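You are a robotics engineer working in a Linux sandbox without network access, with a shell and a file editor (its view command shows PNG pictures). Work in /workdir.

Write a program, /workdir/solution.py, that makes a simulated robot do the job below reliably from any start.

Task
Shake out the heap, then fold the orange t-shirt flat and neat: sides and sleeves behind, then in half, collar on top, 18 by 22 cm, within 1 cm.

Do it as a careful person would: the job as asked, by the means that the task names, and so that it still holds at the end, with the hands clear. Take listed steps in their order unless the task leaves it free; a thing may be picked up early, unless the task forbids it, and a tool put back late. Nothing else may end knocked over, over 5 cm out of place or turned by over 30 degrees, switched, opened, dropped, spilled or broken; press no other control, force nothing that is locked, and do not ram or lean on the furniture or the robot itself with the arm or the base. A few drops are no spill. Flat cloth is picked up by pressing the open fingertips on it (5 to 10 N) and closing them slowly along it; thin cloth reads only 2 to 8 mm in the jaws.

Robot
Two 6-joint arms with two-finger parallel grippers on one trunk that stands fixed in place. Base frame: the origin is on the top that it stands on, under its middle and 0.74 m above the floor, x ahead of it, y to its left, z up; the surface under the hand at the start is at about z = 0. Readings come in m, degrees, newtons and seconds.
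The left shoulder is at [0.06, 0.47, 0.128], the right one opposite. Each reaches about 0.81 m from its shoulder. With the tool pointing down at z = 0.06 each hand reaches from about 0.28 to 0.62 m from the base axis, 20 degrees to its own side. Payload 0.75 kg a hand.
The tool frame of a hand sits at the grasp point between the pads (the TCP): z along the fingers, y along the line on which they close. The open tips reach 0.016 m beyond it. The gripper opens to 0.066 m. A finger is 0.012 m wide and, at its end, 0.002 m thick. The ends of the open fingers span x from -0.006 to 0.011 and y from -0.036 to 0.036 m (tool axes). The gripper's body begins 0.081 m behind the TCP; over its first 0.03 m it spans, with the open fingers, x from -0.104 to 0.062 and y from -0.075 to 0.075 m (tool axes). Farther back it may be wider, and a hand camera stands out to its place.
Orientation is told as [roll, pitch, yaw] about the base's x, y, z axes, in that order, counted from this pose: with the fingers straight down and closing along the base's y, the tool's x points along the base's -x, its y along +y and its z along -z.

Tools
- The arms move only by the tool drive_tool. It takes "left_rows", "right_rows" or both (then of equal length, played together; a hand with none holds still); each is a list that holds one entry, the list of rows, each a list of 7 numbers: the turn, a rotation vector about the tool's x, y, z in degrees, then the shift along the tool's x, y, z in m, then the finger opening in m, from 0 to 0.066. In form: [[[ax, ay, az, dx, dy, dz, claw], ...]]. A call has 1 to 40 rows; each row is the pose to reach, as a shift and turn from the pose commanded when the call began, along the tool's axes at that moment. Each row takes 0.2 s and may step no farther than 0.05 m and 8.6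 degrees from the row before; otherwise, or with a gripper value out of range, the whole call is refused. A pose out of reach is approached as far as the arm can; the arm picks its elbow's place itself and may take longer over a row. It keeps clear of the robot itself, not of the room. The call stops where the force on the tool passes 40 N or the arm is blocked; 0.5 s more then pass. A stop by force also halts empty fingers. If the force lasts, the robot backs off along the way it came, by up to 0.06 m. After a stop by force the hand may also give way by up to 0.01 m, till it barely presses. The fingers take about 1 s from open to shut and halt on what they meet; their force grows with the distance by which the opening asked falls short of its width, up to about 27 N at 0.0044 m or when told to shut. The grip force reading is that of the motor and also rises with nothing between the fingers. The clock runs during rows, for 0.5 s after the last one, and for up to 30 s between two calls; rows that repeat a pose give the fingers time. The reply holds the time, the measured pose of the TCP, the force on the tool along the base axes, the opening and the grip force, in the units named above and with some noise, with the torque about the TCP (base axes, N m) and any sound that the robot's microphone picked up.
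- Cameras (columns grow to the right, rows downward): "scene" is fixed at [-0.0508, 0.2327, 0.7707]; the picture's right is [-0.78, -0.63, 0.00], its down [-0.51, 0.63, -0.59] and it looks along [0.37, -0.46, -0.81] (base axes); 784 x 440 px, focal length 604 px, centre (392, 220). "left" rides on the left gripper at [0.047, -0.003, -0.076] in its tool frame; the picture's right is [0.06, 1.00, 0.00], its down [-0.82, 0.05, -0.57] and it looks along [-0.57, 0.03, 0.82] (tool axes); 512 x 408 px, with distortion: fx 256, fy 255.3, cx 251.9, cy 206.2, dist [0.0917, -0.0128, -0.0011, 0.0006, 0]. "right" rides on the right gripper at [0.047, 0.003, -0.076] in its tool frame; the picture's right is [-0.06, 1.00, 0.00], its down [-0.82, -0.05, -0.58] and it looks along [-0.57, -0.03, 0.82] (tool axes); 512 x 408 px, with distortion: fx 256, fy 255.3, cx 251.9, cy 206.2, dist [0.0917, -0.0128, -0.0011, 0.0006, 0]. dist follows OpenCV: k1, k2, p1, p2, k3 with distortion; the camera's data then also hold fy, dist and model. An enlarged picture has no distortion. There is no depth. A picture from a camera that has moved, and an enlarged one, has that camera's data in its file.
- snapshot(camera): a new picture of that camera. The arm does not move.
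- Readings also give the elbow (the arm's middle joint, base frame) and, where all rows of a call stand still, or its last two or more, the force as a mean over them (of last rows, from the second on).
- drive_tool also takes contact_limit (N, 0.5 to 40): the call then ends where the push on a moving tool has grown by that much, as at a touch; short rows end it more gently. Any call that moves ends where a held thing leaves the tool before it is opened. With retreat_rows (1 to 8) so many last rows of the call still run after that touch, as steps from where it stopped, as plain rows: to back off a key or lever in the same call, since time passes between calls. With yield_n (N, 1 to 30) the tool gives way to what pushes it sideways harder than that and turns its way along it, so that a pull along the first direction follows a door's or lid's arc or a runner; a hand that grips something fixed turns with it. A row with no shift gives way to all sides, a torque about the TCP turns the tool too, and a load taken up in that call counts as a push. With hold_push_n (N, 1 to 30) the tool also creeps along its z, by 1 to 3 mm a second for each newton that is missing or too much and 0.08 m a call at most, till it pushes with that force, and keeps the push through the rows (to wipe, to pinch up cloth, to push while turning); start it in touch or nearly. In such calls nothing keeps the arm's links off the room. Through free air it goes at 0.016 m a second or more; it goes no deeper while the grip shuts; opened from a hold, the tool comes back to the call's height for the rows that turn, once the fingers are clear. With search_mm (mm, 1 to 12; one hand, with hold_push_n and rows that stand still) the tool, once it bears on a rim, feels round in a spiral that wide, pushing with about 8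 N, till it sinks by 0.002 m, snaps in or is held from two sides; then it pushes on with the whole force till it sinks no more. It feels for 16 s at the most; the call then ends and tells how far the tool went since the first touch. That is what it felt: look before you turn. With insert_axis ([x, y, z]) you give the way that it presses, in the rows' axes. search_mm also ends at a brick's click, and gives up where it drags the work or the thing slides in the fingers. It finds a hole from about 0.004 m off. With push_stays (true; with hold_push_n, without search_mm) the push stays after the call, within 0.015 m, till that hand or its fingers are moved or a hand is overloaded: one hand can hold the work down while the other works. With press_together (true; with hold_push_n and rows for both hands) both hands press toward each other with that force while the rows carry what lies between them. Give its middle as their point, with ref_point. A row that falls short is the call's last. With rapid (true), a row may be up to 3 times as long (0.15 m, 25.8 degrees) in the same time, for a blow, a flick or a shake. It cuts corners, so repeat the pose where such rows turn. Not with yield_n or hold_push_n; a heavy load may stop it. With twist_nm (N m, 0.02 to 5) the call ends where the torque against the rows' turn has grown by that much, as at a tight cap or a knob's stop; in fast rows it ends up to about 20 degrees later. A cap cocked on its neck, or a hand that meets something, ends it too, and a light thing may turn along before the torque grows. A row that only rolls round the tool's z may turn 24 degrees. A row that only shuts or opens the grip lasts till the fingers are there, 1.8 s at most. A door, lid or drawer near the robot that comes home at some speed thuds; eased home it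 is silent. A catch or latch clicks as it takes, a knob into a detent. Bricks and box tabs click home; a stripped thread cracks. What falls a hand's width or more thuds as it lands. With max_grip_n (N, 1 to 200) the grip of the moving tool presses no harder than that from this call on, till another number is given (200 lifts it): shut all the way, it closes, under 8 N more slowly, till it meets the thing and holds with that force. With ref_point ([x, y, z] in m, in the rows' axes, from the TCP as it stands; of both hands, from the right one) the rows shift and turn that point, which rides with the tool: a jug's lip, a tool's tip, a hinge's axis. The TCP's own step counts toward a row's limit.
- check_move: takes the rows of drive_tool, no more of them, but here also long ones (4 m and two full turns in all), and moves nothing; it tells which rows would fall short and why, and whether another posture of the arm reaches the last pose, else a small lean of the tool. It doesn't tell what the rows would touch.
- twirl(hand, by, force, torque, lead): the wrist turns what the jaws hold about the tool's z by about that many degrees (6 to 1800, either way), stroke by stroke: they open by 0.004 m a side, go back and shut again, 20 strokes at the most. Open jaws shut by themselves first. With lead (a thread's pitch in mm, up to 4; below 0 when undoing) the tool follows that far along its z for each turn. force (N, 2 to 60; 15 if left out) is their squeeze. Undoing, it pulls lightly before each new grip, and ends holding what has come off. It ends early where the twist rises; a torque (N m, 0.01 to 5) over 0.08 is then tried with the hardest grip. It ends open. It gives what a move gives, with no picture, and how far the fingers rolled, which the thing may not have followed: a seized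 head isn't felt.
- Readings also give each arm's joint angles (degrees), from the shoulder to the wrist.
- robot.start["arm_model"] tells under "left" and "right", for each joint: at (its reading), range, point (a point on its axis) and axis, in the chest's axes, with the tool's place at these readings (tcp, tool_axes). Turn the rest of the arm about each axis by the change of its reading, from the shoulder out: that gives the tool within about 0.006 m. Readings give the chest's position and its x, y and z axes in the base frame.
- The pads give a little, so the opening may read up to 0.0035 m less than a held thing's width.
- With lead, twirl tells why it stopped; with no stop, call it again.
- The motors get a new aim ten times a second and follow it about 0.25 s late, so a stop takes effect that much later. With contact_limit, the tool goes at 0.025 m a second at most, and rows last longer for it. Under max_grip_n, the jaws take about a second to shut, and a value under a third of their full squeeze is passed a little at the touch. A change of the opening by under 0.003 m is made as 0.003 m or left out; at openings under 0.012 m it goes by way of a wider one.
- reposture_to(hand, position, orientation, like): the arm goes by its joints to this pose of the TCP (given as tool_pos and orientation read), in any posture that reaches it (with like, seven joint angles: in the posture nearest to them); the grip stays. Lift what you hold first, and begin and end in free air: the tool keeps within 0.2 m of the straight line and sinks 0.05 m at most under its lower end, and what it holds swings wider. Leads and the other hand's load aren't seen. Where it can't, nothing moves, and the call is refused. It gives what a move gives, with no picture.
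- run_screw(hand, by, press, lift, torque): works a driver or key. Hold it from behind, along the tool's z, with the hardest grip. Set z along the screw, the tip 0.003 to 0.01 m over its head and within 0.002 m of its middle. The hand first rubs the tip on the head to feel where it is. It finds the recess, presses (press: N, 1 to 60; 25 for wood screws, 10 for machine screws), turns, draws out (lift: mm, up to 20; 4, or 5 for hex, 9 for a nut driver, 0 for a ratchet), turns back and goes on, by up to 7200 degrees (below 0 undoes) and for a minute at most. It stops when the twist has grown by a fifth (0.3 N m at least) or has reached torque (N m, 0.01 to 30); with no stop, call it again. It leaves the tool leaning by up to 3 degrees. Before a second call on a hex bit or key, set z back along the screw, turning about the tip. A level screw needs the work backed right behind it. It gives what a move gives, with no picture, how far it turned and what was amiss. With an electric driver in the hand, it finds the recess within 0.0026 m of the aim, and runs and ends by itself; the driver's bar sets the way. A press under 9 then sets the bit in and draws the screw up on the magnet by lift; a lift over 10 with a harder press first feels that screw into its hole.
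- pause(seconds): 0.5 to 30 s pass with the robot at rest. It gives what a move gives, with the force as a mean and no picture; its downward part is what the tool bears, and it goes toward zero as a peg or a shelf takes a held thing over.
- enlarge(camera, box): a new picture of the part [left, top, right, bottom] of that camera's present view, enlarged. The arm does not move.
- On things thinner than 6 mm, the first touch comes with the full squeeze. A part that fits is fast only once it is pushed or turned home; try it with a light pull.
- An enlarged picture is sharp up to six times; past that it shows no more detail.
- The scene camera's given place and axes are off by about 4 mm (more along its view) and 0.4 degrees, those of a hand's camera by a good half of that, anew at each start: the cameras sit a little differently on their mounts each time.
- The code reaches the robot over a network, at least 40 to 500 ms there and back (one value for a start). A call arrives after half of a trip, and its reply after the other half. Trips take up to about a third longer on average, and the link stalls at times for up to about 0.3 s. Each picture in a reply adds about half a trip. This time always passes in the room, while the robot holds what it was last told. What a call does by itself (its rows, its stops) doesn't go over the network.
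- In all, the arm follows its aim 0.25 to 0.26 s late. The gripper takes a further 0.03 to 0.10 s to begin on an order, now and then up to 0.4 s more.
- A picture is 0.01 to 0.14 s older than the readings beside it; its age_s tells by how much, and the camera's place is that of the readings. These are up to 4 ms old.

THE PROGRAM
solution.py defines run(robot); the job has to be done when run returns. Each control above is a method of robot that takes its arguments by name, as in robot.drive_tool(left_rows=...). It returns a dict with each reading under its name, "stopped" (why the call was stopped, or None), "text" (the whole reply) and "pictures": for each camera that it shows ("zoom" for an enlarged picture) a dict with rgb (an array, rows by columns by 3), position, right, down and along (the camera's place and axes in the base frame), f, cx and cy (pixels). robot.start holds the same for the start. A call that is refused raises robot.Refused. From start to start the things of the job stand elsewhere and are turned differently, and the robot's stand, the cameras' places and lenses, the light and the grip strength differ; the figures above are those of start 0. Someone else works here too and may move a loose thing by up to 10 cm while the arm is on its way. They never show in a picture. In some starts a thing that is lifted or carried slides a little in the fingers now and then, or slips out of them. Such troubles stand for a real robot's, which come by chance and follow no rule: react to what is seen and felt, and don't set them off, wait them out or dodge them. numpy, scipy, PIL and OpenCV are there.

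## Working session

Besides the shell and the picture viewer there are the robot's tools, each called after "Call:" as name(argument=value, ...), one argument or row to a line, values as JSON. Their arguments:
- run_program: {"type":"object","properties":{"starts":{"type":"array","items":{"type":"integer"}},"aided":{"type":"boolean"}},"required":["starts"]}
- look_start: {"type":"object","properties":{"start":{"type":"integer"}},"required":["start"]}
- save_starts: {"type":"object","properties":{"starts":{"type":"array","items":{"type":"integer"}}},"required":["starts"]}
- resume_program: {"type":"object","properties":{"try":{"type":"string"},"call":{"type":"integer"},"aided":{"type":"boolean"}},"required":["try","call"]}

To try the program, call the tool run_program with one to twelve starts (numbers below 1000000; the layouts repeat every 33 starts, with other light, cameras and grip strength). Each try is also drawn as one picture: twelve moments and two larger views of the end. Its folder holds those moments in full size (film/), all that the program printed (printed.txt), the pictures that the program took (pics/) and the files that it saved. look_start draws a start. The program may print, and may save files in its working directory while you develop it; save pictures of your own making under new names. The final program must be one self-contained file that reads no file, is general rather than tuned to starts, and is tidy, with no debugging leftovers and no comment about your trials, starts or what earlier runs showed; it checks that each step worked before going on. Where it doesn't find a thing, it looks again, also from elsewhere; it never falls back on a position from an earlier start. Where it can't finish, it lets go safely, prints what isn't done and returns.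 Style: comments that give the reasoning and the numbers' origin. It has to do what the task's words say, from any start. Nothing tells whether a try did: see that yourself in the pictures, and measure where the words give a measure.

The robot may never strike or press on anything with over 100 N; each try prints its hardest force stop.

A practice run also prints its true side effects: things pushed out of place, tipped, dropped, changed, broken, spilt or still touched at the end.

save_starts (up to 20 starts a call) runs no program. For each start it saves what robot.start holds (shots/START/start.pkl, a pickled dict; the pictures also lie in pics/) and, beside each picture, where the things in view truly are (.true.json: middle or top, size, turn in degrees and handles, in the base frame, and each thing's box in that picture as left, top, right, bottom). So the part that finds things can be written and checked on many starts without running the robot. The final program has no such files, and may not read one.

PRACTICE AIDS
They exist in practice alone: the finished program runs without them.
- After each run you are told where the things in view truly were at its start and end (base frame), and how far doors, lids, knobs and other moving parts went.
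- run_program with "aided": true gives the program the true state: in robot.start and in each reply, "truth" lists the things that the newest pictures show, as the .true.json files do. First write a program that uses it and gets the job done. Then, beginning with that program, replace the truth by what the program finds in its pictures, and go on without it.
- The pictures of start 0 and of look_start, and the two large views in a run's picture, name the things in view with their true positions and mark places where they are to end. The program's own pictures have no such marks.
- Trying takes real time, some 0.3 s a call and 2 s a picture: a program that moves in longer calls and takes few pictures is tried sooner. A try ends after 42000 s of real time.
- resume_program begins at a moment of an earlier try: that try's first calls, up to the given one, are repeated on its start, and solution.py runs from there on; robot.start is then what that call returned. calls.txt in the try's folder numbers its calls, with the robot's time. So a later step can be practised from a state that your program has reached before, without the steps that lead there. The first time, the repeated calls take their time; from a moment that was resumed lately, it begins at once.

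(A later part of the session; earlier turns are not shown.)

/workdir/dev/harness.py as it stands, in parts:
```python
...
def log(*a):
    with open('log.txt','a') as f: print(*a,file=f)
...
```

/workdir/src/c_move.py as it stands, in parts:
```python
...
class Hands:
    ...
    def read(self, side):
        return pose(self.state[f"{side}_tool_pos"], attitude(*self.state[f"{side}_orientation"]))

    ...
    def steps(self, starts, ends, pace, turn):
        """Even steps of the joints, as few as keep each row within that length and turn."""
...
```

View /tmp/a.png

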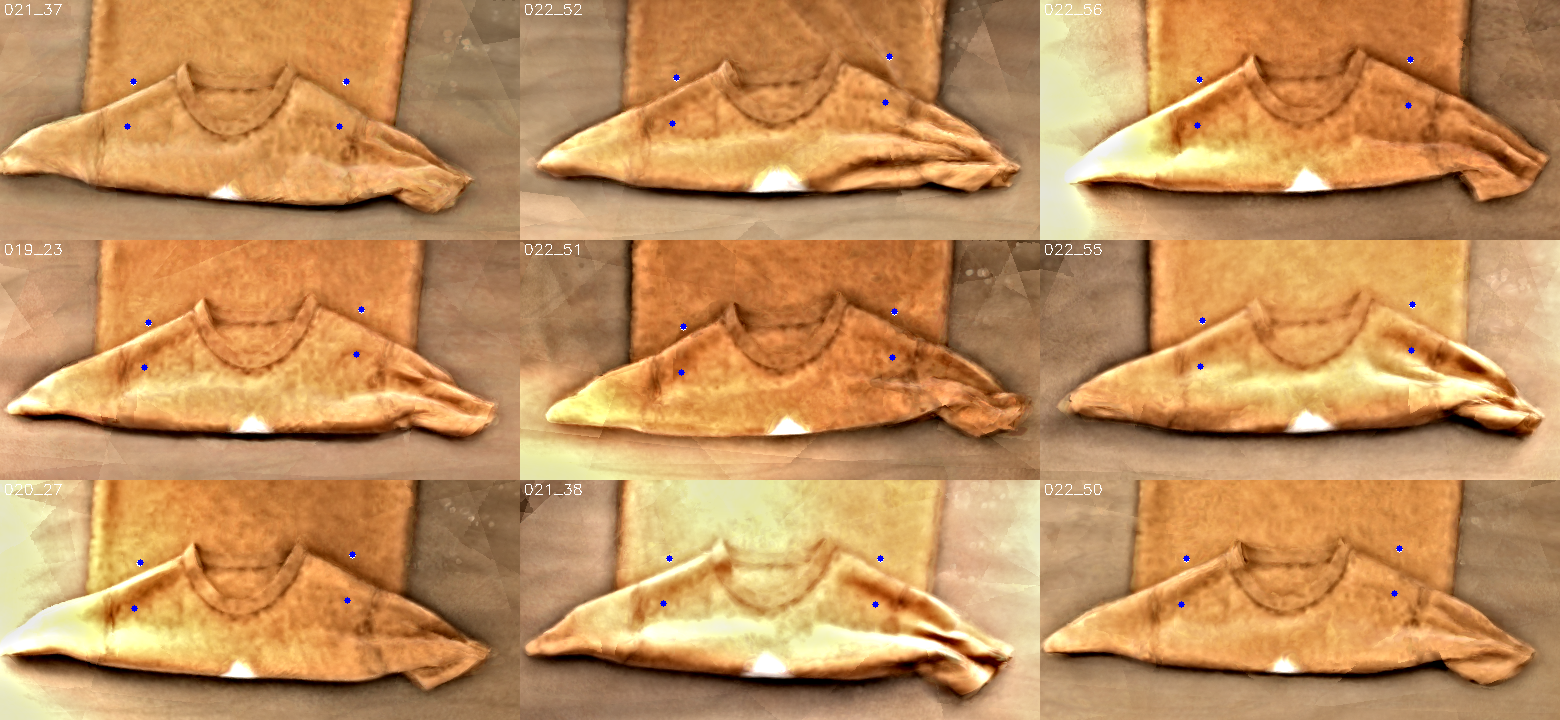

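View /tmp/b.png

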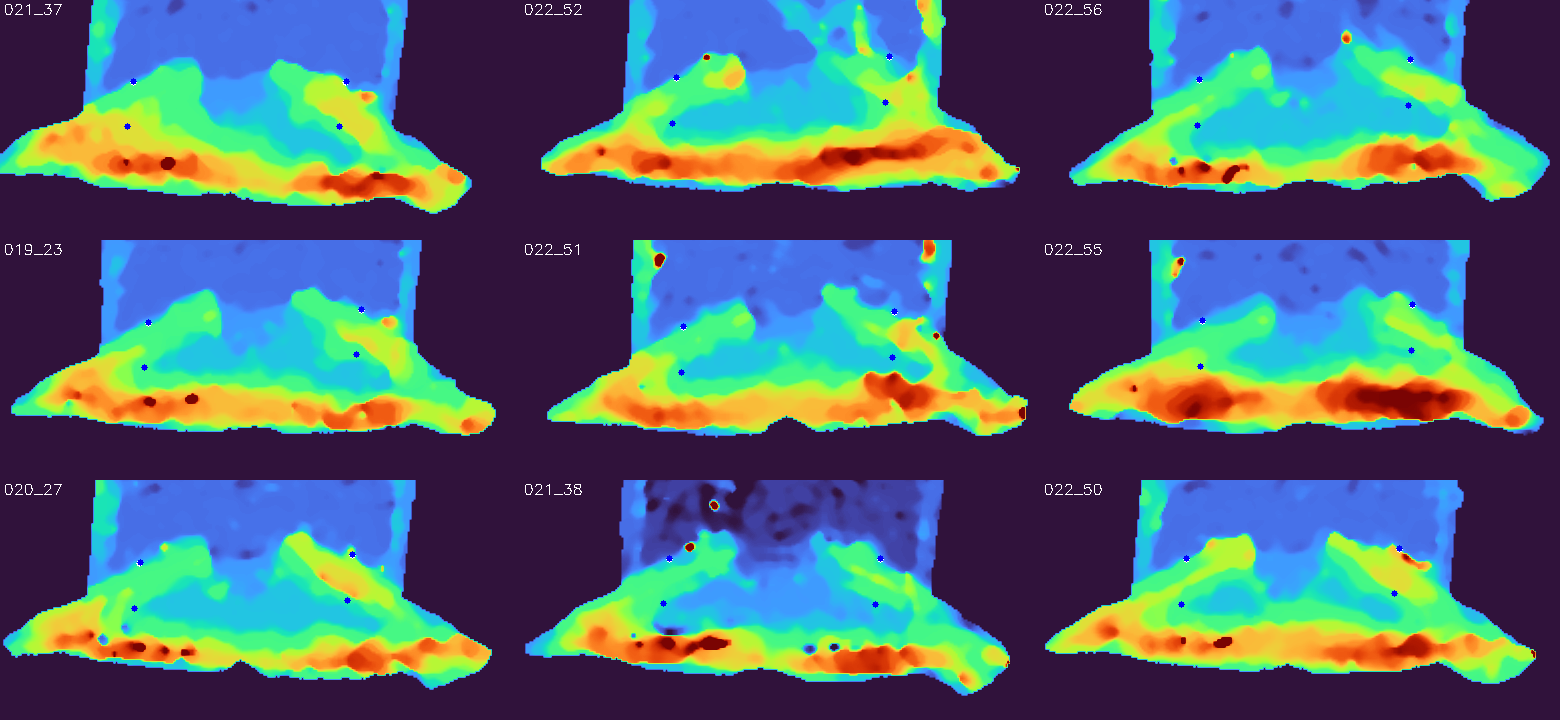

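View /tmp/m.png

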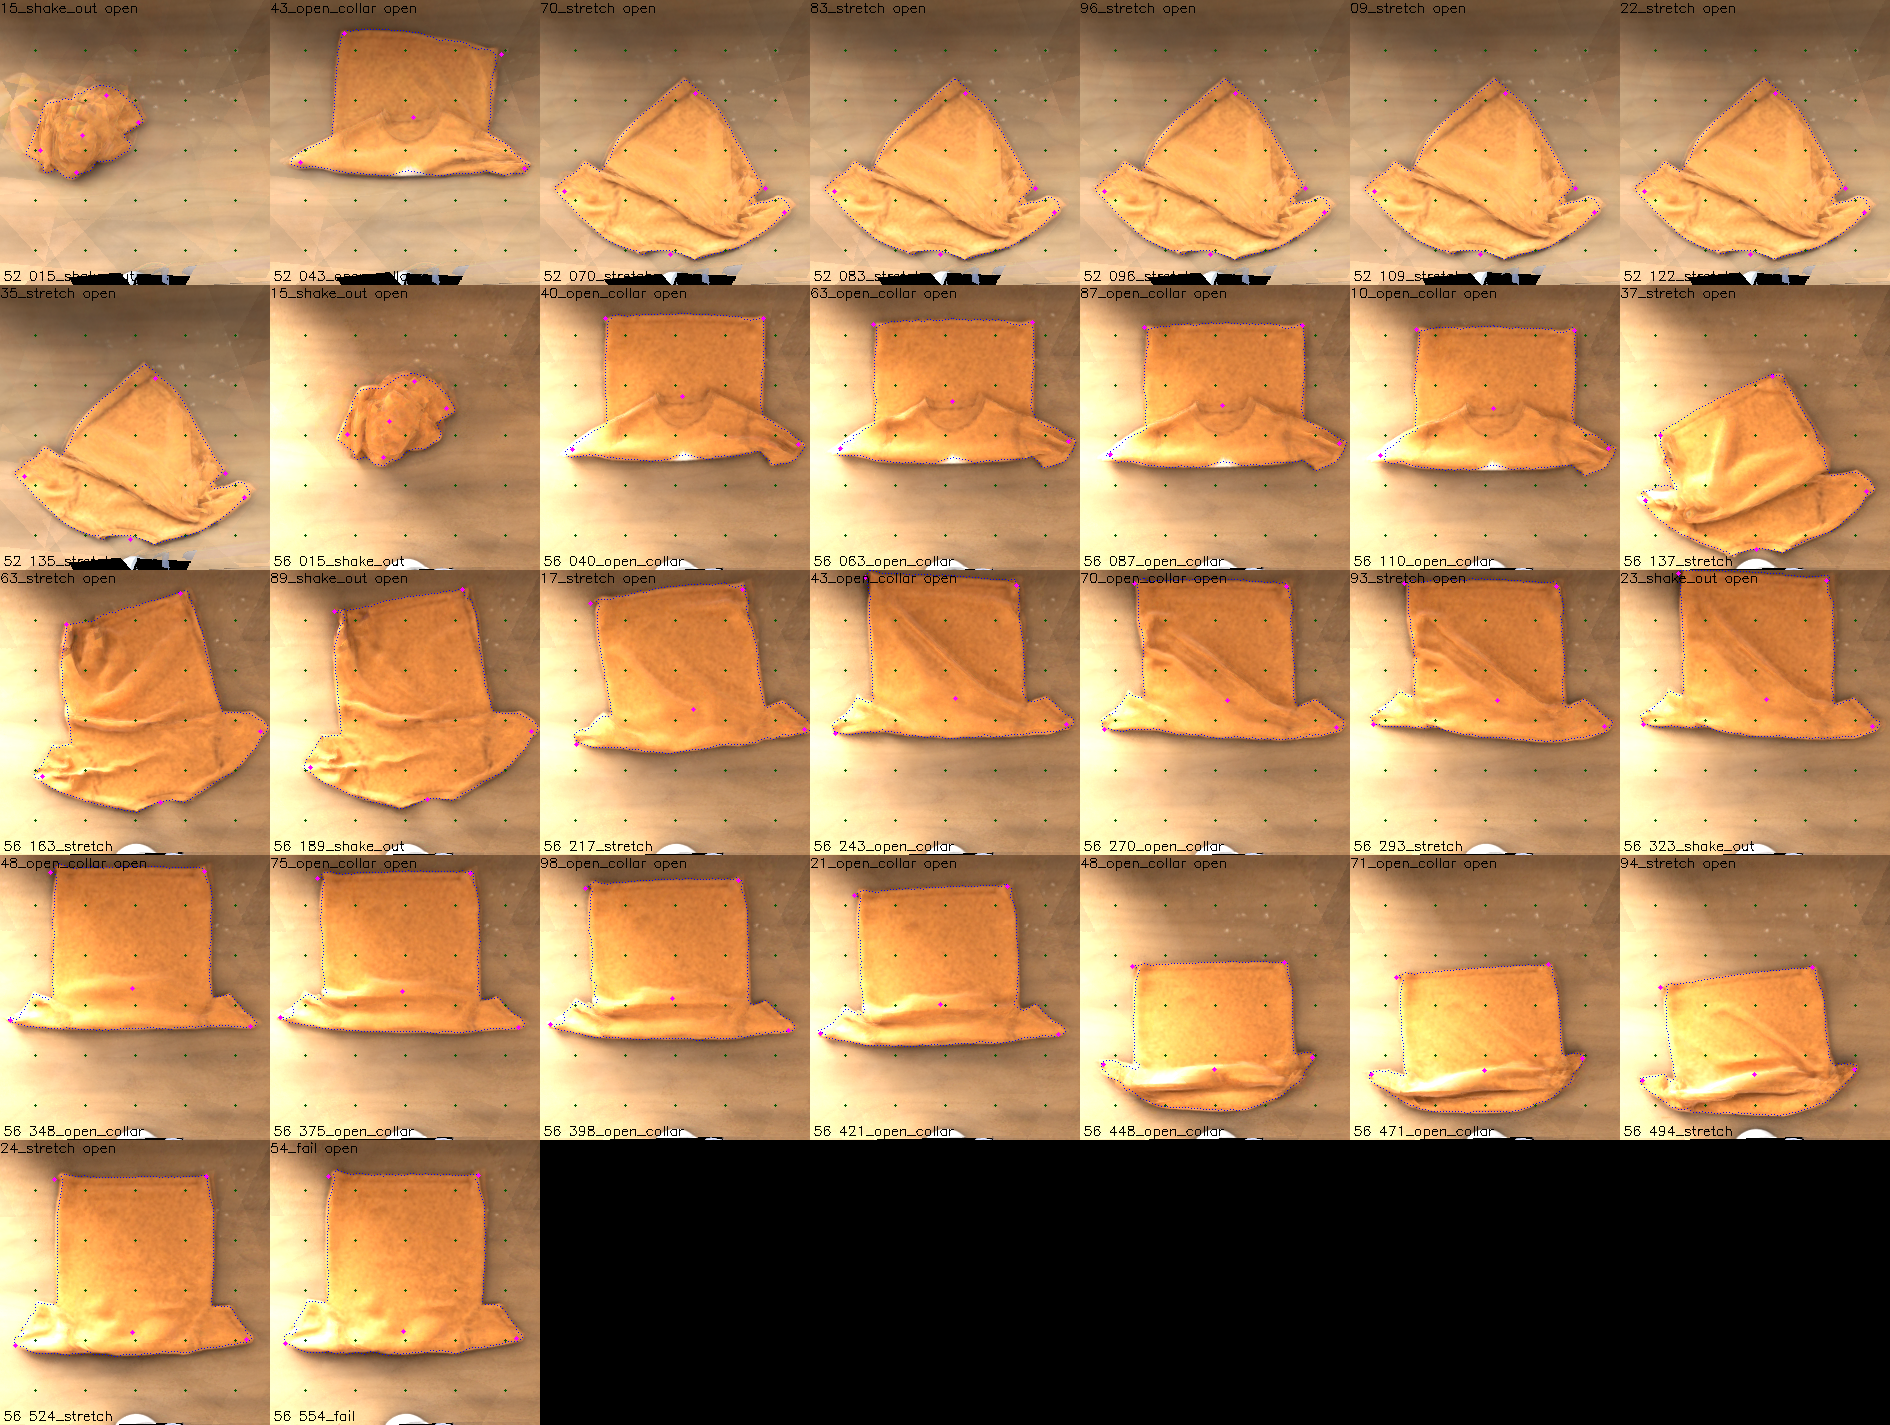

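```bash
cd /workdir; for f in 5 6 7 8; do echo "--- x$f"; grep -vE "^\s*$" dev/x$f.py | cut -c1-230 | head -50; done; ls runs | cut -c1-3 | uniq -c | tr '\n' ' '
```

```text
--- x5
def heap_ends(sight):
    o=outline(sight.mask); d=np.linalg.norm(o[:,None]-o[None],axis=2); i,j=np.unravel_index(d.argmax(),d.shape)
    if o[i,1]<o[j,1]: i,j=j,i
    axis=unit(o[i]-o[j]); cells=MAP.xy[sight.mask]; out={}
    for side,k,s in(('left',i,1),('right',j,-1)):
        part=cells[((o[k]-cells)@axis*s<0.03)&(np.linalg.norm(cells-o[k],axis=1)<0.05)]
        out[side]=(part.mean(0),-s*axis)
    return out
def pinch(hands,goals,opening,above=0.10,slide=None):
    goals={s:hands.nearest(s,T) for s,T in goals.items()}
    low={s:shifted(T,UP*0.008*abs(T[2,0])) for s,T in goals.items()}
    hands.travel({s:shifted(T,UP*above) for s,T in goals.items()},opening)
    hands.follow({s:[(shifted(T,UP*0.02),opening),(T,opening)] for s,T in low.items()},0.025)
    hands.follow({s:[(shifted(T,np.r_[slide.get(s,(0,0)),0] if slide else 0),0.0)] for s,T in low.items()},max_grip_n=25)
    log('PINCH',{s:hands.state[s+'_width'] for s in goals})
def both(x,half,z,lean,fwd=0,w=0.0,y=0.0):
    return {s:(grip((x,y+SIGN[s]*half),z,(0,-SIGN[s]),(fwd,-SIGN[s]*lean)),w) for s in SIDES}
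def route(*pts): return {s:[p[s] for p in pts] for s in pts[0]}
def here(hands,by=(0,0,0),w=None,sides=SIDES): return {s:(shifted(hands.aimed(s),by),hands.opening[s] if w is None else w) for s in sides}
def arc(a,b,height,z0,z1,n=6):
    t=np.linspace(0,np.pi,n+1)[1:]
    return [(a+(b-a)*(1-np.cos(k))/2,z0+(z1-z0)*k/np.pi+height*np.sin(k),k/np.pi) for k in t]
def release(hands,sides,w=0.035):
    log('HELD',{s:hands.state[s+'_width'] for s in sides})
    hands.follow(route(here(hands,w=w,sides=sides),here(hands,(0,0,0.09),w,sides)),0.03)
def stage1(P,hands,eyes):
    for s in SIDES: hands.place(s,*eyes.stand(0,s))
    sight=eyes.look(); ends=heap_ends(sight); keep(P,eyes,sight,'heap',[e[0] for e in ends.values()])
    pinch(hands,{s:grip(p,-0.001,f,15*f) for s,(p,f) in ends.items()},0.045,0.13)
    hands.follow(route(here(hands,(0,0,0.10)),both(0.30,0.17,0.30,30),both(0.32,0.23,0.45,50)),0.045)
    hands.follow(route(*[both(x,0.23,z,50) for x,z in [(0.38,0.41),(0.28,0.46)]*2+[(0.34,0.44)]]),0.125,25,rapid=True)
    hands.follow(route(both(0.55,0.235,0.36,35,20),both(0.54,0.235,0.29,30,10),both(0.46,0.235,0.19,20),both(0.28,0.235,0.025,15)),0.035)
    release(hands,SIDES,0.045)
def wipe(hands,strokes,z,opening=0.0,**opt):
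    # strokes: side -> (a,b,facing,lean)
    hands.travel({s:grip(a,0.08,f,l) for s,(a,b,f,l) in strokes.items()},opening)
    hands.follow({s:[(grip(a,0.03,f,l),opening),(grip(a,z,f,l),opening)] for s,(a,b,f,l) in strokes.items()},0.025)
    hands.follow({s:[(grip(b,z,f,l),opening)] for s,(a,b,f,l) in strokes.items()},0.02,**opt)
    hands.follow(route(here(hands,(0,0,0.09),sides=list(strokes))),0.03)
def pin(hands,s,xy):
    f=np.array([0,-SIGN[s]]); hands.travel({s:grip(xy,0.08,f,30*f)},0.0); hands.follow({s:[(grip(xy,0.03,f,30*f),0.0),(grip(xy,0.0,f,30*f),0.0)]},0.025)
def unflop(P,hands,eyes,n):
    sight=eyes.look(); F=Layout(sight); vv=np.linspace(-0.12,0.12,25); a,b=line_fit(vv,F.top(vv))
    mat=lambda v: 0.42-0.47*(abs(v)-0.06) if abs(v)>0.05 else 0.405
    spot=lambda v,inset: F.xy(2*b+0.012+1.4*a*v-mat(v)+inset,v)
    goal=lambda v,more: np.array([F.origin[0]-mat(v)-more,F.origin[1]*0.5+v])
    f={s:-SIGN[s]*F.v for s in SIDES}; v=0.10 if n==11 else 0.085
    keep(P,eyes,sight,'flop',[spot(v,0),spot(-v,0)]); eyes.go(0)
    if n<3: wipe(hands,{s:(spot(SIGN[s]*v,0.014),goal(SIGN[s]*v,0.02),f[s],25*f[s]) for s in SIDES},(0.009,0.010,0.004)[n],**({'hold_push_n':2} if n==1 else {}))
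    elif n==3:
--- x6
def heap_ends(sight):
    o=outline(sight.mask); d=np.linalg.norm(o[:,None]-o[None],axis=2); i,j=np.unravel_index(d.argmax(),d.shape)
    if o[i,1]<o[j,1]: i,j=j,i
    axis=unit(o[i]-o[j]); cells=MAP.xy[sight.mask]; out={}
    for side,k,s in(('left',i,1),('right',j,-1)):
        part=cells[((o[k]-cells)@axis*s<0.03)&(np.linalg.norm(cells-o[k],axis=1)<0.05)]
        out[side]=(part.mean(0),-s*axis)
    return out
def pinch(hands,goals,opening,above=0.10,slide={}):
    goals={s:hands.nearest(s,T) for s,T in goals.items()}
    low={s:shifted(T,UP*0.008*abs(T[2,0])) for s,T in goals.items()}
    hands.travel({s:shifted(T,UP*above) for s,T in goals.items()},opening)
    hands.follow({s:[(shifted(T,UP*0.02),opening),(T,opening)] for s,T in low.items()},0.025)
    hands.follow({s:[(shifted(T,k*np.r_[slide.get(s,(0,0)),0]),opening*(1-k)) for k in (0.2,0.4,0.6,0.8,1,1,1)] for s,T in low.items()},max_grip_n=25)
    for _ in range(4):
        if all(hands.state[s+'_width']<0.001 or hands.state[s+'_finger_force']>6 for s in goals): break
        hands.follow(route(*[here(hands,sides=list(goals))]*2))
    log('PINCH',{s:hands.state[s+'_width'] for s in goals})
    return all(hands.holds(s) for s in goals)
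def both(x,half,z,lean,fwd=0,w=0.0,y=0.0):
    return {s:(grip((x,y+SIGN[s]*half),z,(0,-SIGN[s]),(fwd,-SIGN[s]*lean)),w) for s in SIDES}
def route(*pts): return {s:[p[s] for p in pts] for s in pts[0]}
def here(hands,by=(0,0,0),w=None,sides=SIDES): return {s:(shifted(hands.aimed(s),by),hands.opening[s] if w is None else w) for s in sides}
def arc(a,b,height,z0,z1,n=6):
    t=np.linspace(0,np.pi,n+1)[1:]
    return [(a+(b-a)*(1-np.cos(k))/2,z0+(z1-z0)*k/np.pi+height*np.sin(k),k/np.pi) for k in t]
def release(hands,sides,w=0.035):
    log('HELD',{s:hands.state[s+'_width'] for s in sides})
    hands.follow(route(here(hands,w=w,sides=sides),here(hands,(0,0,0.09),w,sides)),0.03)
def stage1(P,hands,eyes):
    for s in SIDES: hands.place(s,*eyes.stand(0,s))
    sight=eyes.look(); ends=heap_ends(sight); keep(P,eyes,sight,'heap',[e[0] for e in ends.values()])
    pinch(hands,{s:grip(p,-0.001,f,15*f) for s,(p,f) in ends.items()},0.045,0.13)
    hands.follow(route(here(hands,(0,0,0.10)),both(0.30,0.17,0.30,30),both(0.32,0.23,0.45,50)),0.045)
    hands.follow(route(*[both(x,0.23,z,50) for x,z in [(0.38,0.41),(0.28,0.46)]*2+[(0.34,0.44)]]),0.125,25,rapid=True)
    hands.follow(route(both(0.55,0.235,0.36,35,20),both(0.54,0.235,0.29,30,10),both(0.46,0.235,0.19,20),both(0.28,0.235,0.025,15)),0.035)
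    release(hands,SIDES,0.045)
def unflop(P,hands,eyes,V):
    z,tilt,sl=V['flap']; v=0.085; w=0.048
    for attempt in range(3):
        sight=eyes.look(); F=Layout(sight); seam={s:F.seam(s,v) for s in SIDES}; log('flop',F.origin,F.u,F.half,F.length,seam)
        pts={s:F.xy(seam[s]+0.023,SIGN[s]*v) for s in SIDES}; f={s:-SIGN[s]*F.v for s in SIDES}
        keep(P,eyes,sight,'flop',pts.values()); eyes.go(0)
        if pinch(hands,{s:grip(pts[s],z-0.003*attempt,f[s],20*f[s]-tilt*F.u) for s in SIDES},w,slide={s:sl*F.u for s in SIDES}): break
        release(hands,SIDES)
    goal=lambda s,u: F.xy(u,SIGN[s]*(v+V['out']))
    hands.follow({s:[(grip(p,z,f[s],20*f[s]),0.0) for p,z,t in arc(pts[s]+sl*F.u,goal(s,0.395),0.08,0.012,0.035)]+[(grip(goal(s,0.395+V['drag']),0.015,f[s],20*f[s]),0.0)] for s in SIDES},0.025)
    release(hands,SIDES)
def cuff(F,s):
    k=SIGN[s]; c=F.cells[F.cells[:,0]>0.18]*[1,k]; reach=c@[0.25,1.0]; return c[reach>reach.max()-0.004].mean(0)
--- x7
def edges(F): 
    us=np.arange(0.02,0.40,0.04); log('EDGES',*[(F.edge(s,us)*1000).round().astype(int) for s in SIDES],F.origin,F.u)
def spy(obj,name,tag):
    f=getattr(obj,name)
    def g(*a,**k):
        r=f(*a,**k); log(tag,r,[obj.state[s+'_width'] for s in SIDES] if hasattr(obj,'state') else ''); return r
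    setattr(obj,name,g)
def run(robot):
    P,hands,eyes=setup(robot); n=START%12; W=Folder(hands,eyes); spy(hands,'shut','PINCH'); spy(eyes,'moved','MOVED'); spy(W,'carry','CARRY')
    V.update(v=(0.085,0.105)[n%2],arc=(0.08,0.11)[n//2%2],bite=((0.020,0.044),(0.016,0.036),(0.024,0.048))[n//4],
             order=('sh','sh','hs')[n%3],cuff=(0.012,0.032)[n//3%2],hem=((0.0,0.03,0.010,0.02,20),(0.005,0.036,0.012,0.026,0))[n//6],top=(0.01,0.018)[n%2],end=(-0.02,-0.01)[n%2])
    log(V)
    for s in SIDES: hands.place(s,*eyes.stand(0,s))
    def look(tag):
        sight=eyes.look(); keep(P,eyes,sight,tag); return sight
    for k in range(3):
        if W.shake_out(look('heap')): break
    for k in range(3):
        if W.open_collar(Layout(look('flop')),0.0015*k): break
    sight=look('flat'); F=Layout(sight); log('flat half',F.half,'length',F.length,F.origin,F.u,sight.area,[F.cuff(s) for s in SIDES]); edges(F)
    if F.length<0.39 or F.half<0.145 or sight.area<0.11: return
    for s in SIDES:
        other=SIDES[s=='left']; flat=F.cuff(s); ref=(other,F.half,0.2) if s=='left' else (other,0.087,0.36)
        for step in V['order']:
            for k in range(3):
                ok=W.fold_hem(F,s,0.088,0.002*k) if step=='h' else W.fold_sleeve(F,s,0.085,flat,0.002*k)
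                sight=look('side_'+step+'_'+s); F=F.renewed(sight,*ref); edges(F)
                if ok: break
        if s=='left': F=F.renewed(sight,s,0.087,0.36); edges(F)
    for k in range(3):
        F=Layout(sight,0.35); log('strip half',F.half,'length',F.length)
        ok=W.fold_half(F,0.002*k); sight=look('end')
        if ok: break
    log('rect',np.array(cv2.minAreaRect(MAP.xy[sight.mask].astype(np.float32))[1]))
--- x8
def edges(F): 
    us=np.arange(0.02,0.40,0.04); log('EDGES',*[(F.edge(s,us)*1000).round().astype(int) for s in SIDES],F.origin,F.u)
def spy(obj,name,tag):
    f=getattr(obj,name)
    def g(*a,**k):
        r=f(*a,**k); log(tag,r,[obj.state[s+'_width'] for s in SIDES] if hasattr(obj,'state') else ''); return r
    setattr(obj,name,g)
def run(robot):
    P,hands,eyes=setup(robot); n=START%12; W=Folder(hands,eyes); spy(hands,'shut','PINCH'); spy(eyes,'moved','MOVED'); spy(W,'carry','CARRY')
    V.update(v=(0.105,0.125,0.105,0.125,0.105,0.178)[n%6],arc=(0.075,0.09)[n//6],tidy=('SC','CS','WS','SW')[(n+n//4)%4],
             hemlean=(0,15)[n%2],inboard=(0.016,0.024)[n//6],H=(0.06,0.09,0.13)[n%3])
    V.update(zip(('alpha','yaw'),((65,105),(50,90),(65,60))[n//2%3]))
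    log(V)
    for s in SIDES: hands.place(s,*eyes.stand(0,s))
    def look(tag):
        sight=eyes.look(); keep(P,eyes,sight,tag); return sight
    def flat(tag):
        sight=look(tag); F=Layout(sight); log('flat half',round(F.half,3),'length',round(F.length,3),F.origin,F.u,round(sight.area,4),[F.cuff(s) for s in SIDES]); return F
    for k in range(3):
        if W.shake_out(look('heap')): break
    for k in range(3):
        F=flat('flop' if k==0 else 'again')
        if F.length>0.39 or W.open_collar(F,0.0015*k): break
    F=flat('flat')
    if F.length<0.36 or F.half<0.145 or F.sight.area<0.11: return
    for step in V['tidy']:
        W.wipe(F) if step=='W' else W.stretch(F,step,0.0)
        F=flat('flat_'+step)
    edges(F)
    for s in SIDES:
        other=SIDES[s=='left']; ref=(other,F.half,0.2) if s=='left' else (other,0.087,0.36)
        for k in range(3):
            ok=W.fold_side(F,s,0.087,0.002*k)
            sight=look('side_'+s); F=F.renewed(sight,*ref); edges(F)
            if ok: break
        if s=='left': F=F.renewed(sight,s,0.087,0.36); edges(F)
    for k in range(3):
        F=Layout(sight,0.35); log('strip half',F.half,'length',F.length)
        ok=W.fold_half(F,0.002*k); sight=look('end')
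        if ok: break
    log('rect',np.array(cv2.minAreaRect(MAP.xy[sight.mask].astype(np.float32))[1]))
      1 002       1 004       1 005       1 006       1 007       1 008       1 009       4 010       8 011      12 012      12 013      12 014      12 015      12 016      12 017      12 018      12 019      12 020      12 021      12 022 
```

```bash
cd /workdir; cat > /tmp/touch.py <<'E'
import sys,re,glob,numpy as np
for d in sys.argv[1:]:
    txt=open(d+'/log.txt').read(); steps=[m for m in re.finditer(r'^STEP (\w+)',txt,re.M)]; out=[]; seen=set()
    for a,b in zip(steps,steps[1:]):
        if a[1] in seen or a[1] not in('shake_out','open_collar','pull_hem','spread_sleeves'): continue
        seen.add(a[1]); seg=txt[a.end():b.start()]
        calls=re.findall(r'#(\d+) drive_tool rows=(\d+) (\{.*?\}).*\n +l tips \[(.*?)\] off \[(.*?)\].*\n +r tips \[(.*?)\] off \[(.*?)\]',seg)
        k=next((i for i,c in enumerate(calls) if 'max_grip' in c[2]),None)
        if k is None: continue
        z=lambda c,i,j:f"{float(c[i].split()[2]):4.1f}/{float(c[j].split()[2]):4.1f}"
        out.append(f'{a[1][:6]} {z(calls[k-1],3,5)} {z(calls[k],3,5)}'+(f' off {z(calls[k-1],4,6)} {z(calls[k],4,6)}' if a[1]=='open_collar' else ''))
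    print(d[5:].replace('start',''),' | '.join(out))
E
python3 /tmp/touch.py runs/019_start23 runs/02[12]_start*
```

```text
019_23 shake_  2.3/ 2.9  2.0/ 2.4 | open_c  8.4/ 8.7  7.3/ 7.4 off -0.9/-1.9 -1.9/-3.2 | spread  1.3/ 2.1  1.2/ 1.9 | pull_h  5.5/ 5.7  5.5/ 5.8
021_36 shake_  3.6/ 4.0  3.8/ 4.3 | open_c  9.0/ 8.7  7.8/ 7.4 off -2.3/-1.4 -3.5/-2.6 | spread  1.9/ 2.7  1.6/ 2.6 | pull_h  6.3/ 5.2  6.4/ 5.3
021_37 shake_  2.5/ 2.3  2.7/ 2.1 | open_c  9.2/ 8.2  7.8/ 6.8 off -1.0/-2.7 -2.3/-4.1
021_38 shake_  2.7/ 3.0  2.9/ 2.9 | open_c  8.7/ 7.3  6.9/ 5.6 off -1.5/-2.2 -3.3/-3.9 | spread  1.2/ 1.3  1.3/ 1.5 | pull_h  5.1/ 1.8  4.8/ 1.7
021_39 shake_  2.7/ 1.8  2.8/ 2.0 | open_c  8.1/ 7.3  6.5/ 5.5 off -3.4/-1.5 -5.1/-3.3 | spread  1.4/ 0.4  1.5/ 0.2 | pull_h  5.2/ 5.4  5.4/ 4.9
021_40 shake_  1.4/ 4.3  1.2/ 3.6 | open_c  7.9/ 9.3  7.1/ 7.9 off -3.3/-0.6 -4.1/-2.0 | spread  1.4/ 4.2  1.5/ 4.4 | pull_h  5.4/ 6.4  5.0/ 6.3
021_41 shake_  1.5/ 2.1  0.6/ 1.5 | open_c  7.2/ 8.5  5.5/ 6.8 off -2.3/-1.7 -4.0/-3.4 | spread  1.1/ 1.8  1.0/ 1.7 | pull_h  3.7/ 4.4  3.5/ 4.3
021_42 shake_  3.0/ 2.5  3.1/ 2.4 | open_c  9.8/ 7.5  7.3/ 5.6 off  0.3/-3.1 -2.3/-5.0 | spread  3.0/ 0.8  2.9/ 1.0 | pull_h  5.1/ 4.1  5.0/ 4.0
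021_43 shake_  1.9/ 3.9  1.9/ 3.8 | open_c  8.5/ 8.5  7.0/ 6.8 off -2.4/-1.6 -3.9/-3.3 | spread  1.3/ 2.2  0.9/ 2.0 | pull_h  5.2/ 4.7  4.9/ 5.0
021_45 shake_  0.6/ 3.0  0.3/ 2.1 | open_c  7.7/ 7.7  6.9/ 6.7 off -3.4/-1.8 -4.2/-2.8 | spread  1.0/ 3.1  0.9/ 3.0 | pull_h  4.8/ 4.9  4.6/ 5.3
021_46 shake_  2.1/ 4.6  2.1/ 4.7 | open_c  8.1/ 9.4  6.9/ 7.8 off -2.3/-0.2 -3.6/-1.9 | spread  1.9/ 1.3  2.0/ 1.4 | pull_h  5.6/ 6.1  5.7/ 5.7
021_47 shake_  3.1/ 2.1  3.1/ 1.7 | open_c  9.2/ 7.7  7.8/ 5.5 off  0.1/-2.4 -1.3/-4.6 | spread  3.4/ 3.0  3.3/ 3.0 | pull_h  5.6/ 4.1  5.3/ 4.0
021_48 shake_  1.6/ 1.4  1.3/ 1.7 | open_c  8.6/ 8.1  7.3/ 6.6 off -2.2/-0.5 -3.5/-2.1 | spread  1.7/ 2.4  1.9/ 2.5 | pull_h  5.8/ 5.4  5.1/ 5.3
022_49 shake_  2.1/ 1.8  2.2/ 2.0 | open_c  8.3/ 7.3  6.7/ 6.0 off -2.6/-3.5 -4.2/-4.8 | spread  1.2/ 0.4  1.4/ 0.4 | pull_h  4.9/ 3.9  4.5/ 3.8
022_50 shake_  0.4/ 2.1  0.2/ 1.8 | open_c  6.9/ 8.3  5.1/ 7.0 off -3.0/-1.1 -4.9/-2.3 | spread -0.5/ 2.0 -0.4/ 2.2 | pull_h  2.3/ 4.5  2.4/ 4.3
022_51 shake_  0.3/ 3.1  0.2/ 2.9 | open_c  6.9/ 9.5  5.6/ 8.1 off -3.8/-0.5 -5.1/-1.9 | spread  0.0/ 2.5  0.2/ 2.6 | pull_h  4.2/ 5.6  4.1/ 5.8
022_52 shake_  2.0/ 1.4  2.2/ 1.5 | open_c  8.5/ 8.4  7.2/ 6.8 off -3.0/-2.3 -4.3/-3.9
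022_53 shake_  2.4/ 2.2  2.6/ 2.0 | open_c  8.7/ 8.5  7.4/ 7.1 off -1.8/-2.4 -3.1/-3.8 | spread  1.8/ 1.5  1.8/ 1.3 | pull_h  5.4/ 5.6  5.5/ 5.5
022_54 shake_  2.2/ 1.0  2.2/ 0.9 | open_c  8.1/ 8.9  6.2/ 6.6 off -3.2/-2.8 -5.1/-5.1 | spread  1.0/ 2.2  1.1/ 2.1 | pull_h  3.5/ 4.1  2.9/ 3.7
022_55 shake_  1.1/ 2.9  1.1/ 2.9 | open_c  7.2/ 9.0  5.9/ 7.8 off -3.3/-1.7 -4.6/-2.8 | spread -0.2/ 2.2  0.0/ 2.7 | pull_h  3.3/ 5.3  3.1/ 5.1
022_56 shake_  3.0/ 3.8  3.0/ 3.9 | open_c  8.4/ 9.1  7.1/ 7.9 off -2.5/-3.0 -3.8/-4.2
022_57 shake_  0.7/ 5.4  0.5/ 5.4 | open_c  7.7/ 9.5  6.0/ 7.7 off -2.3/-1.1 -4.0/-2.8 | spread  0.3/ 1.6  0.1/ 1.9 | pull_h  4.0/ 5.8  3.8/ 5.8
022_58 shake_  1.3/ 2.3  1.3/ 2.0 | open_c  8.0/ 8.1  6.2/ 6.3 off -2.1/-3.2 -3.9/-5.0 | spread  1.0/ 1.1  0.9/ 0.9 | pull_h  4.5/ 3.9  4.5/ 4.1
022_59 shake_  1.3/ 3.4  1.4/ 3.0 | open_c  7.6/ 8.9  5.7/ 7.7 off -3.3/-1.6 -5.2/-2.8 | spread  0.3/ 1.9  0.3/ 1.9 | pull_h  3.5/ 5.5  3.4/ 5.3
022_60 shake_  1.5/ 3.2  1.3/ 2.5 | open_c  7.2/ 8.9  6.3/ 7.6 off -2.9/-0.5 -3.8/-1.9 | spread  0.7/ 2.1  0.6/ 1.9 | pull_h  4.5/ 5.8  4.0/ 5.8
```

```bash
cd /workdir; tail -22 dev/x6.py | cut -c1-260; grep -l "V\['flap'\]" runs/*/solution.py | cut -d/ -f2 | tr '\n' ' '; for d in $(grep -l "V\['flap'\]" runs/*/solution.py | cut -d/ -f2); do echo; echo $d; grep -E "flap'|^PINCH|^HELD|^flop|^flat" runs/$d/log.txt | sed -n 1,9p | cut -c1-200; done
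```

```text
        else:
            eyes.go(0); carry(hands,{s:H}); sight=eyes.look(); F=F.renewed(sight,*ref); S=plan_sleeve(F,s,line,kind,flat); keep(P,eyes,sight,'hem_'+s,[H['a'],H['b'],S['a'],S['b']]); edges(F); log('cuff',flat,cuff(F,s))
            eyes.go(0); carry(hands,{s:S})
        sight=eyes.look(); keep(P,eyes,sight,'side_'+s,[H['a'],H['b'],S['a'],S['b']]); F=F.renewed(sight,*ref); edges(F)
        if s=='left': F=F.renewed(sight,s,line,0.36); edges(F)
    return sight
def half(P,hands,eyes,sight,V):
    F=Layout(sight,0.35); log('strip half',F.half,'length',F.length); plans={}
    for s in SIDES:
        k=SIGN[s]; f=-k*F.v; v=min(float(F.edge(s,0.37))-0.016,0.08); u=float(F.top(k*v))-0.01
        plans[s]=dict(a=F.xy(u,k*v),b=F.xy(F.length-u+V['end'],k*v),f=f,l0=28*f,h=V['H'])
    eyes.go(0)
    pinch(hands,{s:grip(p['a'],-0.001,p['f'],p['l0']) for s,p in plans.items()},0.044,slide={s:-0.008*F.u for s in SIDES})
    hands.follow({s:[(grip(q,z,p['f'],p['l0']),0.0) for q,z,t in arc(p['a'],p['b'],p['h'],0.014,0.03,8)] for s,p in plans.items()},0.035)
    release(hands,SIDES)
    sight=eyes.look(); keep(P,eyes,sight,'end',[p[k] for p in plans.values() for k in 'ab']); log('rect',np.array(cv2.minAreaRect(MAP.xy[sight.mask].astype(np.float32))[1]))
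def run(robot):
    P,hands,eyes=setup(robot); n=START%12
    V=dict(flap=[(0.006,8,0.02),(0.006,8,0.0),(0.008,4,0.0),(0.007,12,0.02),(0.008,8,-0.012),(0.010,0,0.0)][n%6],out=(0.0,0.005)[n//6],drag=0.015,sleeve=('far','u','v')[(n+n//6)%3],end=(0.0,-0.015)[n%2],H=(0.12,0.16)[n//2%2])
    log(V)
    stage1(P,hands,eyes); unflop(P,hands,eyes,V); sight=sides(P,hands,eyes,V)
    if sight: half(P,hands,eyes,sight,V)
016_start0 016_start1 016_start10 016_start11 016_start2 016_start3 016_start4 016_start5 016_start6 016_start7 016_start8 016_start9 
016_start0
{'flap': (0.006, 8, 0.02), 'out': 0.0, 'drag': 0.015, 'sleeve': 'far', 'end': 0.0, 'H': 0.12}
PINCH {'left': 0.003, 'right': 0.0044}
HELD {'left': 0.003, 'right': 0.0041}
flop [ 0.557 -0.045] [-0.946  0.324] 0.1694257292110691 0.3518578182514869 {'left': np.float64(0.22850000000000015), 'right': np.float64(0.14470000000000008)}
PINCH {'left': 0.0026, 'right': 0.0015}
HELD {'left': 0.0026, 'right': 0.0}
flat half 0.1573281996746435 length 0.38758702171257137 [ 0.549 -0.032] [-0.973  0.23 ] 0.11413999999999999 [array([0.35 , 0.198]), array([0.243, 0.205])]

016_start1
{'flap': (0.006, 8, 0.0), 'out': 0.0, 'drag': 0.015, 'sleeve': 'u', 'end': -0.015, 'H': 0.12}
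PINCH {'left': 0.0031, 'right': 0.0038}
HELD {'left': 0.003, 'right': 0.0037}
flop [ 0.547 -0.019] [-0.999  0.05 ] 0.15812906836975638 0.30282838821469654 {'left': np.float64(0.17870000000000008), 'right': np.float64(0.15250000000000008)}
PINCH {'left': 0.0019, 'right': 0.002}
HELD {'left': 0.0019, 'right': 0.002}
flat half 0.15914470445576037 length 0.4221638620198255 [ 0.533 -0.014] [-0.998  0.064] 0.13938 [array([0.328, 0.225]), array([0.311, 0.247])]
PINCH {'left': 0.0022}
HELD {'left': 0.0022}

016_start10
{'flap': (0.008, 8, -0.012), 'out': 0.005, 'drag': 0.015, 'sleeve': 'v', 'end': 0.0, 'H': 0.16}
PINCH {'left': 0.0029, 'right': 0.0042}
HELD {'left': 0.0029, 'right': 0.0042}
flop [ 0.544 -0.025] [-0.996  0.085] 0.1587137746910366 0.30393047901800024 {'left': np.float64(0.1797000000000001), 'right': np.float64(0.15430000000000008)}
PINCH {'left': 0.0021, 'right': 0.0}
HELD {'left': 0.0021, 'right': 0.0}
flop [ 0.544 -0.026] [-0.996  0.085] 0.1585182926996381 0.2997999143587729 {'left': np.float64(0.1843000000000001), 'right': np.float64(0.1529000000000001)}
PINCH {'left': 0.0027, 'right': 0.0021}
HELD {'left': 0.0027, 'right': 0.0021}

016_start11
{'flap': (0.01, 0, 0.0), 'out': 0.005, 'drag': 0.015, 'sleeve': 'far', 'end': -0.015, 'H': 0.16}
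PINCH {'left': 0.0024, 'right': 0.0039}
HELD {'left': 0.0024, 'right': 0.0039}
flop [ 0.547 -0.027] [-0.993  0.117] 0.15889610307877702 0.31220669389306255 {'left': np.float64(0.1791000000000001), 'right': np.float64(0.1597000000000001)}
PINCH {'left': 0.0022, 'right': 0.0022}
HELD {'left': 0.0022, 'right': 0.0022}
flat half 0.15776858152305248 length 0.42806285091691143 [ 0.531 -0.025] [-0.984  0.18 ] 0.136124 [array([0.333, 0.216]), array([0.298, 0.254])]
PINCH {'left': 0.002, 'right': 0.0036}
HELD {'left': 0.002, 'right': 0.0032}

016_start2
{'flap': (0.008, 4, 0.0), 'out': 0.0, 'drag': 0.015, 'sleeve': 'v', 'end': 0.0, 'H': 0.16}
PINCH {'left': 0.003, 'right': 0.0041}
HELD {'left': 0.0027, 'right': 0.0038}
flop [ 0.547 -0.022] [-0.995  0.095] 0.1569143152833255 0.3031937367779886 {'left': np.float64(0.1797000000000001), 'right': np.float64(0.14530000000000007)}
PINCH {'left': 0.0022, 'right': 0.0024}
HELD {'left': 0.0022, 'right': 0.0024}
flat half 0.15671639806800736 length 0.4257957654332335 [ 0.532 -0.016] [-0.995  0.098] 0.13318 [array([0.333, 0.225]), array([0.273, 0.203])]
PINCH {'left': 0.003}
HELD {'left': 0.003}

016_start3
{'flap': (0.007, 12, 0.02), 'out': 0.0, 'drag': 0.015, 'sleeve': 'far', 'end': -0.015, 'H': 0.16}
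PINCH {'left': 0.0031, 'right': 0.0034}
HELD {'left': 0.0031, 'right': 0.0031}
flop [ 0.549 -0.025] [-0.998  0.06 ] 0.15796031450718298 0.30599297251608887 {'left': np.float64(0.1767000000000001), 'right': np.float64(0.1513000000000001)}
PINCH {'left': 0.0, 'right': 0.0022}
HELD {'left': 0.0, 'right': 0.0022}
flop [ 0.539 -0.025] [-0.999  0.05 ] 0.15748903369731015 0.3060459097582407 {'left': np.float64(0.18240000000000012), 'right': np.float64(0.16030000000000008)}
PINCH {'left': 0.0, 'right': 0.002}
HELD {'left': 0.0, 'right': 0.002}

016_start4
{'flap': (0.008, 8, -0.012), 'out': 0.0, 'drag': 0.015, 'sleeve': 'u', 'end': 0.0, 'H': 0.12}
PINCH {'left': 0.003, 'right': 0.0046}
HELD {'left': 0.0027, 'right': 0.0046}
flop [ 0.545 -0.025] [-0.996  0.084] 0.15824748947511935 0.30356106074435224 {'left': np.float64(0.1833000000000001), 'right': np.float64(0.1587000000000001)}
PINCH {'left': 0.0019, 'right': 0.0}
HELD {'left': 0.0019, 'right': 0.0}
flop [ 0.545 -0.024] [-0.997  0.081] 0.15787091780932172 0.296546145866069 {'left': np.float64(0.17970000000000008), 'right': np.float64(0.15730000000000008)}
PINCH {'left': 0.0019, 'right': 0.0}
HELD {'left': 0.0019, 'right': 0.0}

016_start5
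{'flap': (0.01, 0, 0.0), 'out': 0.0, 'drag': 0.015, 'sleeve': 'v', 'end': -0.015, 'H': 0.12}
PINCH {'left': 0.003, 'right': 0.0048}
HELD {'left': 0.003, 'right': 0.0048}
flop [ 0.538 -0.027] [-1.     0.026] 0.15789480438971376 0.29900219384632454 {'left': np.float64(0.1739000000000001), 'right': np.float64(0.14530000000000007)}
PINCH {'left': 0.0039, 'right': 0.003}
HELD {'left': 0.0039, 'right': 0.0024}
flat half 0.14362405474012627 length 0.3341708188017614 [0.401 0.053] [-0.967 -0.256] 0.09866 [array([0.205, 0.224]), array([0.247, 0.238])]

016_start6
{'flap': (0.006, 8, 0.02), 'out': 0.005, 'drag': 0.015, 'sleeve': 'u', 'end': 0.0, 'H': 0.16}
PINCH {'left': 0.0034, 'right': 0.0042}
HELD {'left': 0.0034, 'right': 0.0038}
flop [ 0.544 -0.021] [-0.994  0.107] 0.1588134107711485 0.3008229593852615 {'left': np.float64(0.1685000000000001), 'right': np.float64(0.14640000000000009)}
PINCH {'left': 0.003, 'right': 0.0034}
HELD {'left': 0.003, 'right': 0.0023}
flat half 0.15811944369033273 length 0.4284539358686435 [ 0.53 -0.02] [-0.992  0.124] 0.13907999999999998 [array([0.327, 0.219]), array([0.313, 0.236])]
PINCH {'left': 0.0023}
HELD {'left': 0.0019}

016_start7
{'flap': (0.006, 8, 0.0), 'out': 0.005, 'drag': 0.015, 'sleeve': 'v', 'end': -0.015, 'H': 0.16}
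PINCH {'left': 0.0029, 'right': 0.0038}
HELD {'left': 0.0029, 'right': 0.0038}
flop [ 0.543 -0.023] [-0.995  0.103] 0.15745603144069512 0.3031056247813458 {'left': np.float64(0.17670000000000008), 'right': np.float64(0.15230000000000007)}
PINCH {'left': 0.0021, 'right': 0.0029}
HELD {'left': 0.0021, 'right': 0.0029}
flat half 0.1554257278154612 length 0.42948109661823813 [ 0.513 -0.025] [-0.988  0.153] 0.136572 [array([0.327, 0.224]), array([0.294, 0.243])]
PINCH {'left': 0.003}
HELD {'left': 0.003}

016_start8
{'flap': (0.008, 4, 0.0), 'out': 0.005, 'drag': 0.015, 'sleeve': 'far', 'end': 0.0, 'H': 0.12}
PINCH {'left': 0.0038, 'right': 0.0044}
HELD {'left': 0.0034, 'right': 0.0042}
flop [ 0.546 -0.027] [-0.996  0.085] 0.15685210548062758 0.29844257077597686 {'left': np.float64(0.1773000000000001), 'right': np.float64(0.14750000000000008)}
PINCH {'left': 0.0025, 'right': 0.0029}
HELD {'left': 0.0023, 'right': 0.0027}
flat half 0.15575763171648907 length 0.4247348937979353 [ 0.523 -0.029] [-0.993  0.12 ] 0.13389199999999998 [array([0.322, 0.222]), array([0.288, 0.22 ])]
PINCH {'left': 0.0023, 'right': 0.0038}
HELD {'left': 0.0023, 'right': 0.0036}

016_start9
{'flap': (0.007, 12, 0.02), 'out': 0.005, 'drag': 0.015, 'sleeve': 'u', 'end': -0.015, 'H': 0.12}
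PINCH {'left': 0.0028, 'right': 0.0034}
HELD {'left': 0.0028, 'right': 0.0034}
flop [ 0.555 -0.01 ] [-0.997  0.077] 0.15887794474469025 0.30631137272374537 {'left': np.float64(0.1785000000000001), 'right': np.float64(0.1647000000000001)}
PINCH {'left': 0.0, 'right': 0.0}
HELD {'left': 0.0, 'right': 0.0}
flop [ 0.547 -0.014] [-0.995  0.096] 0.15837520807775696 0.3084191824827045 {'left': np.float64(0.1791000000000001), 'right': np.float64(0.1649000000000001)}
PINCH {'left': 0.0, 'right': 0.002}
HELD {'left': 0.0, 'right': 0.002}
```

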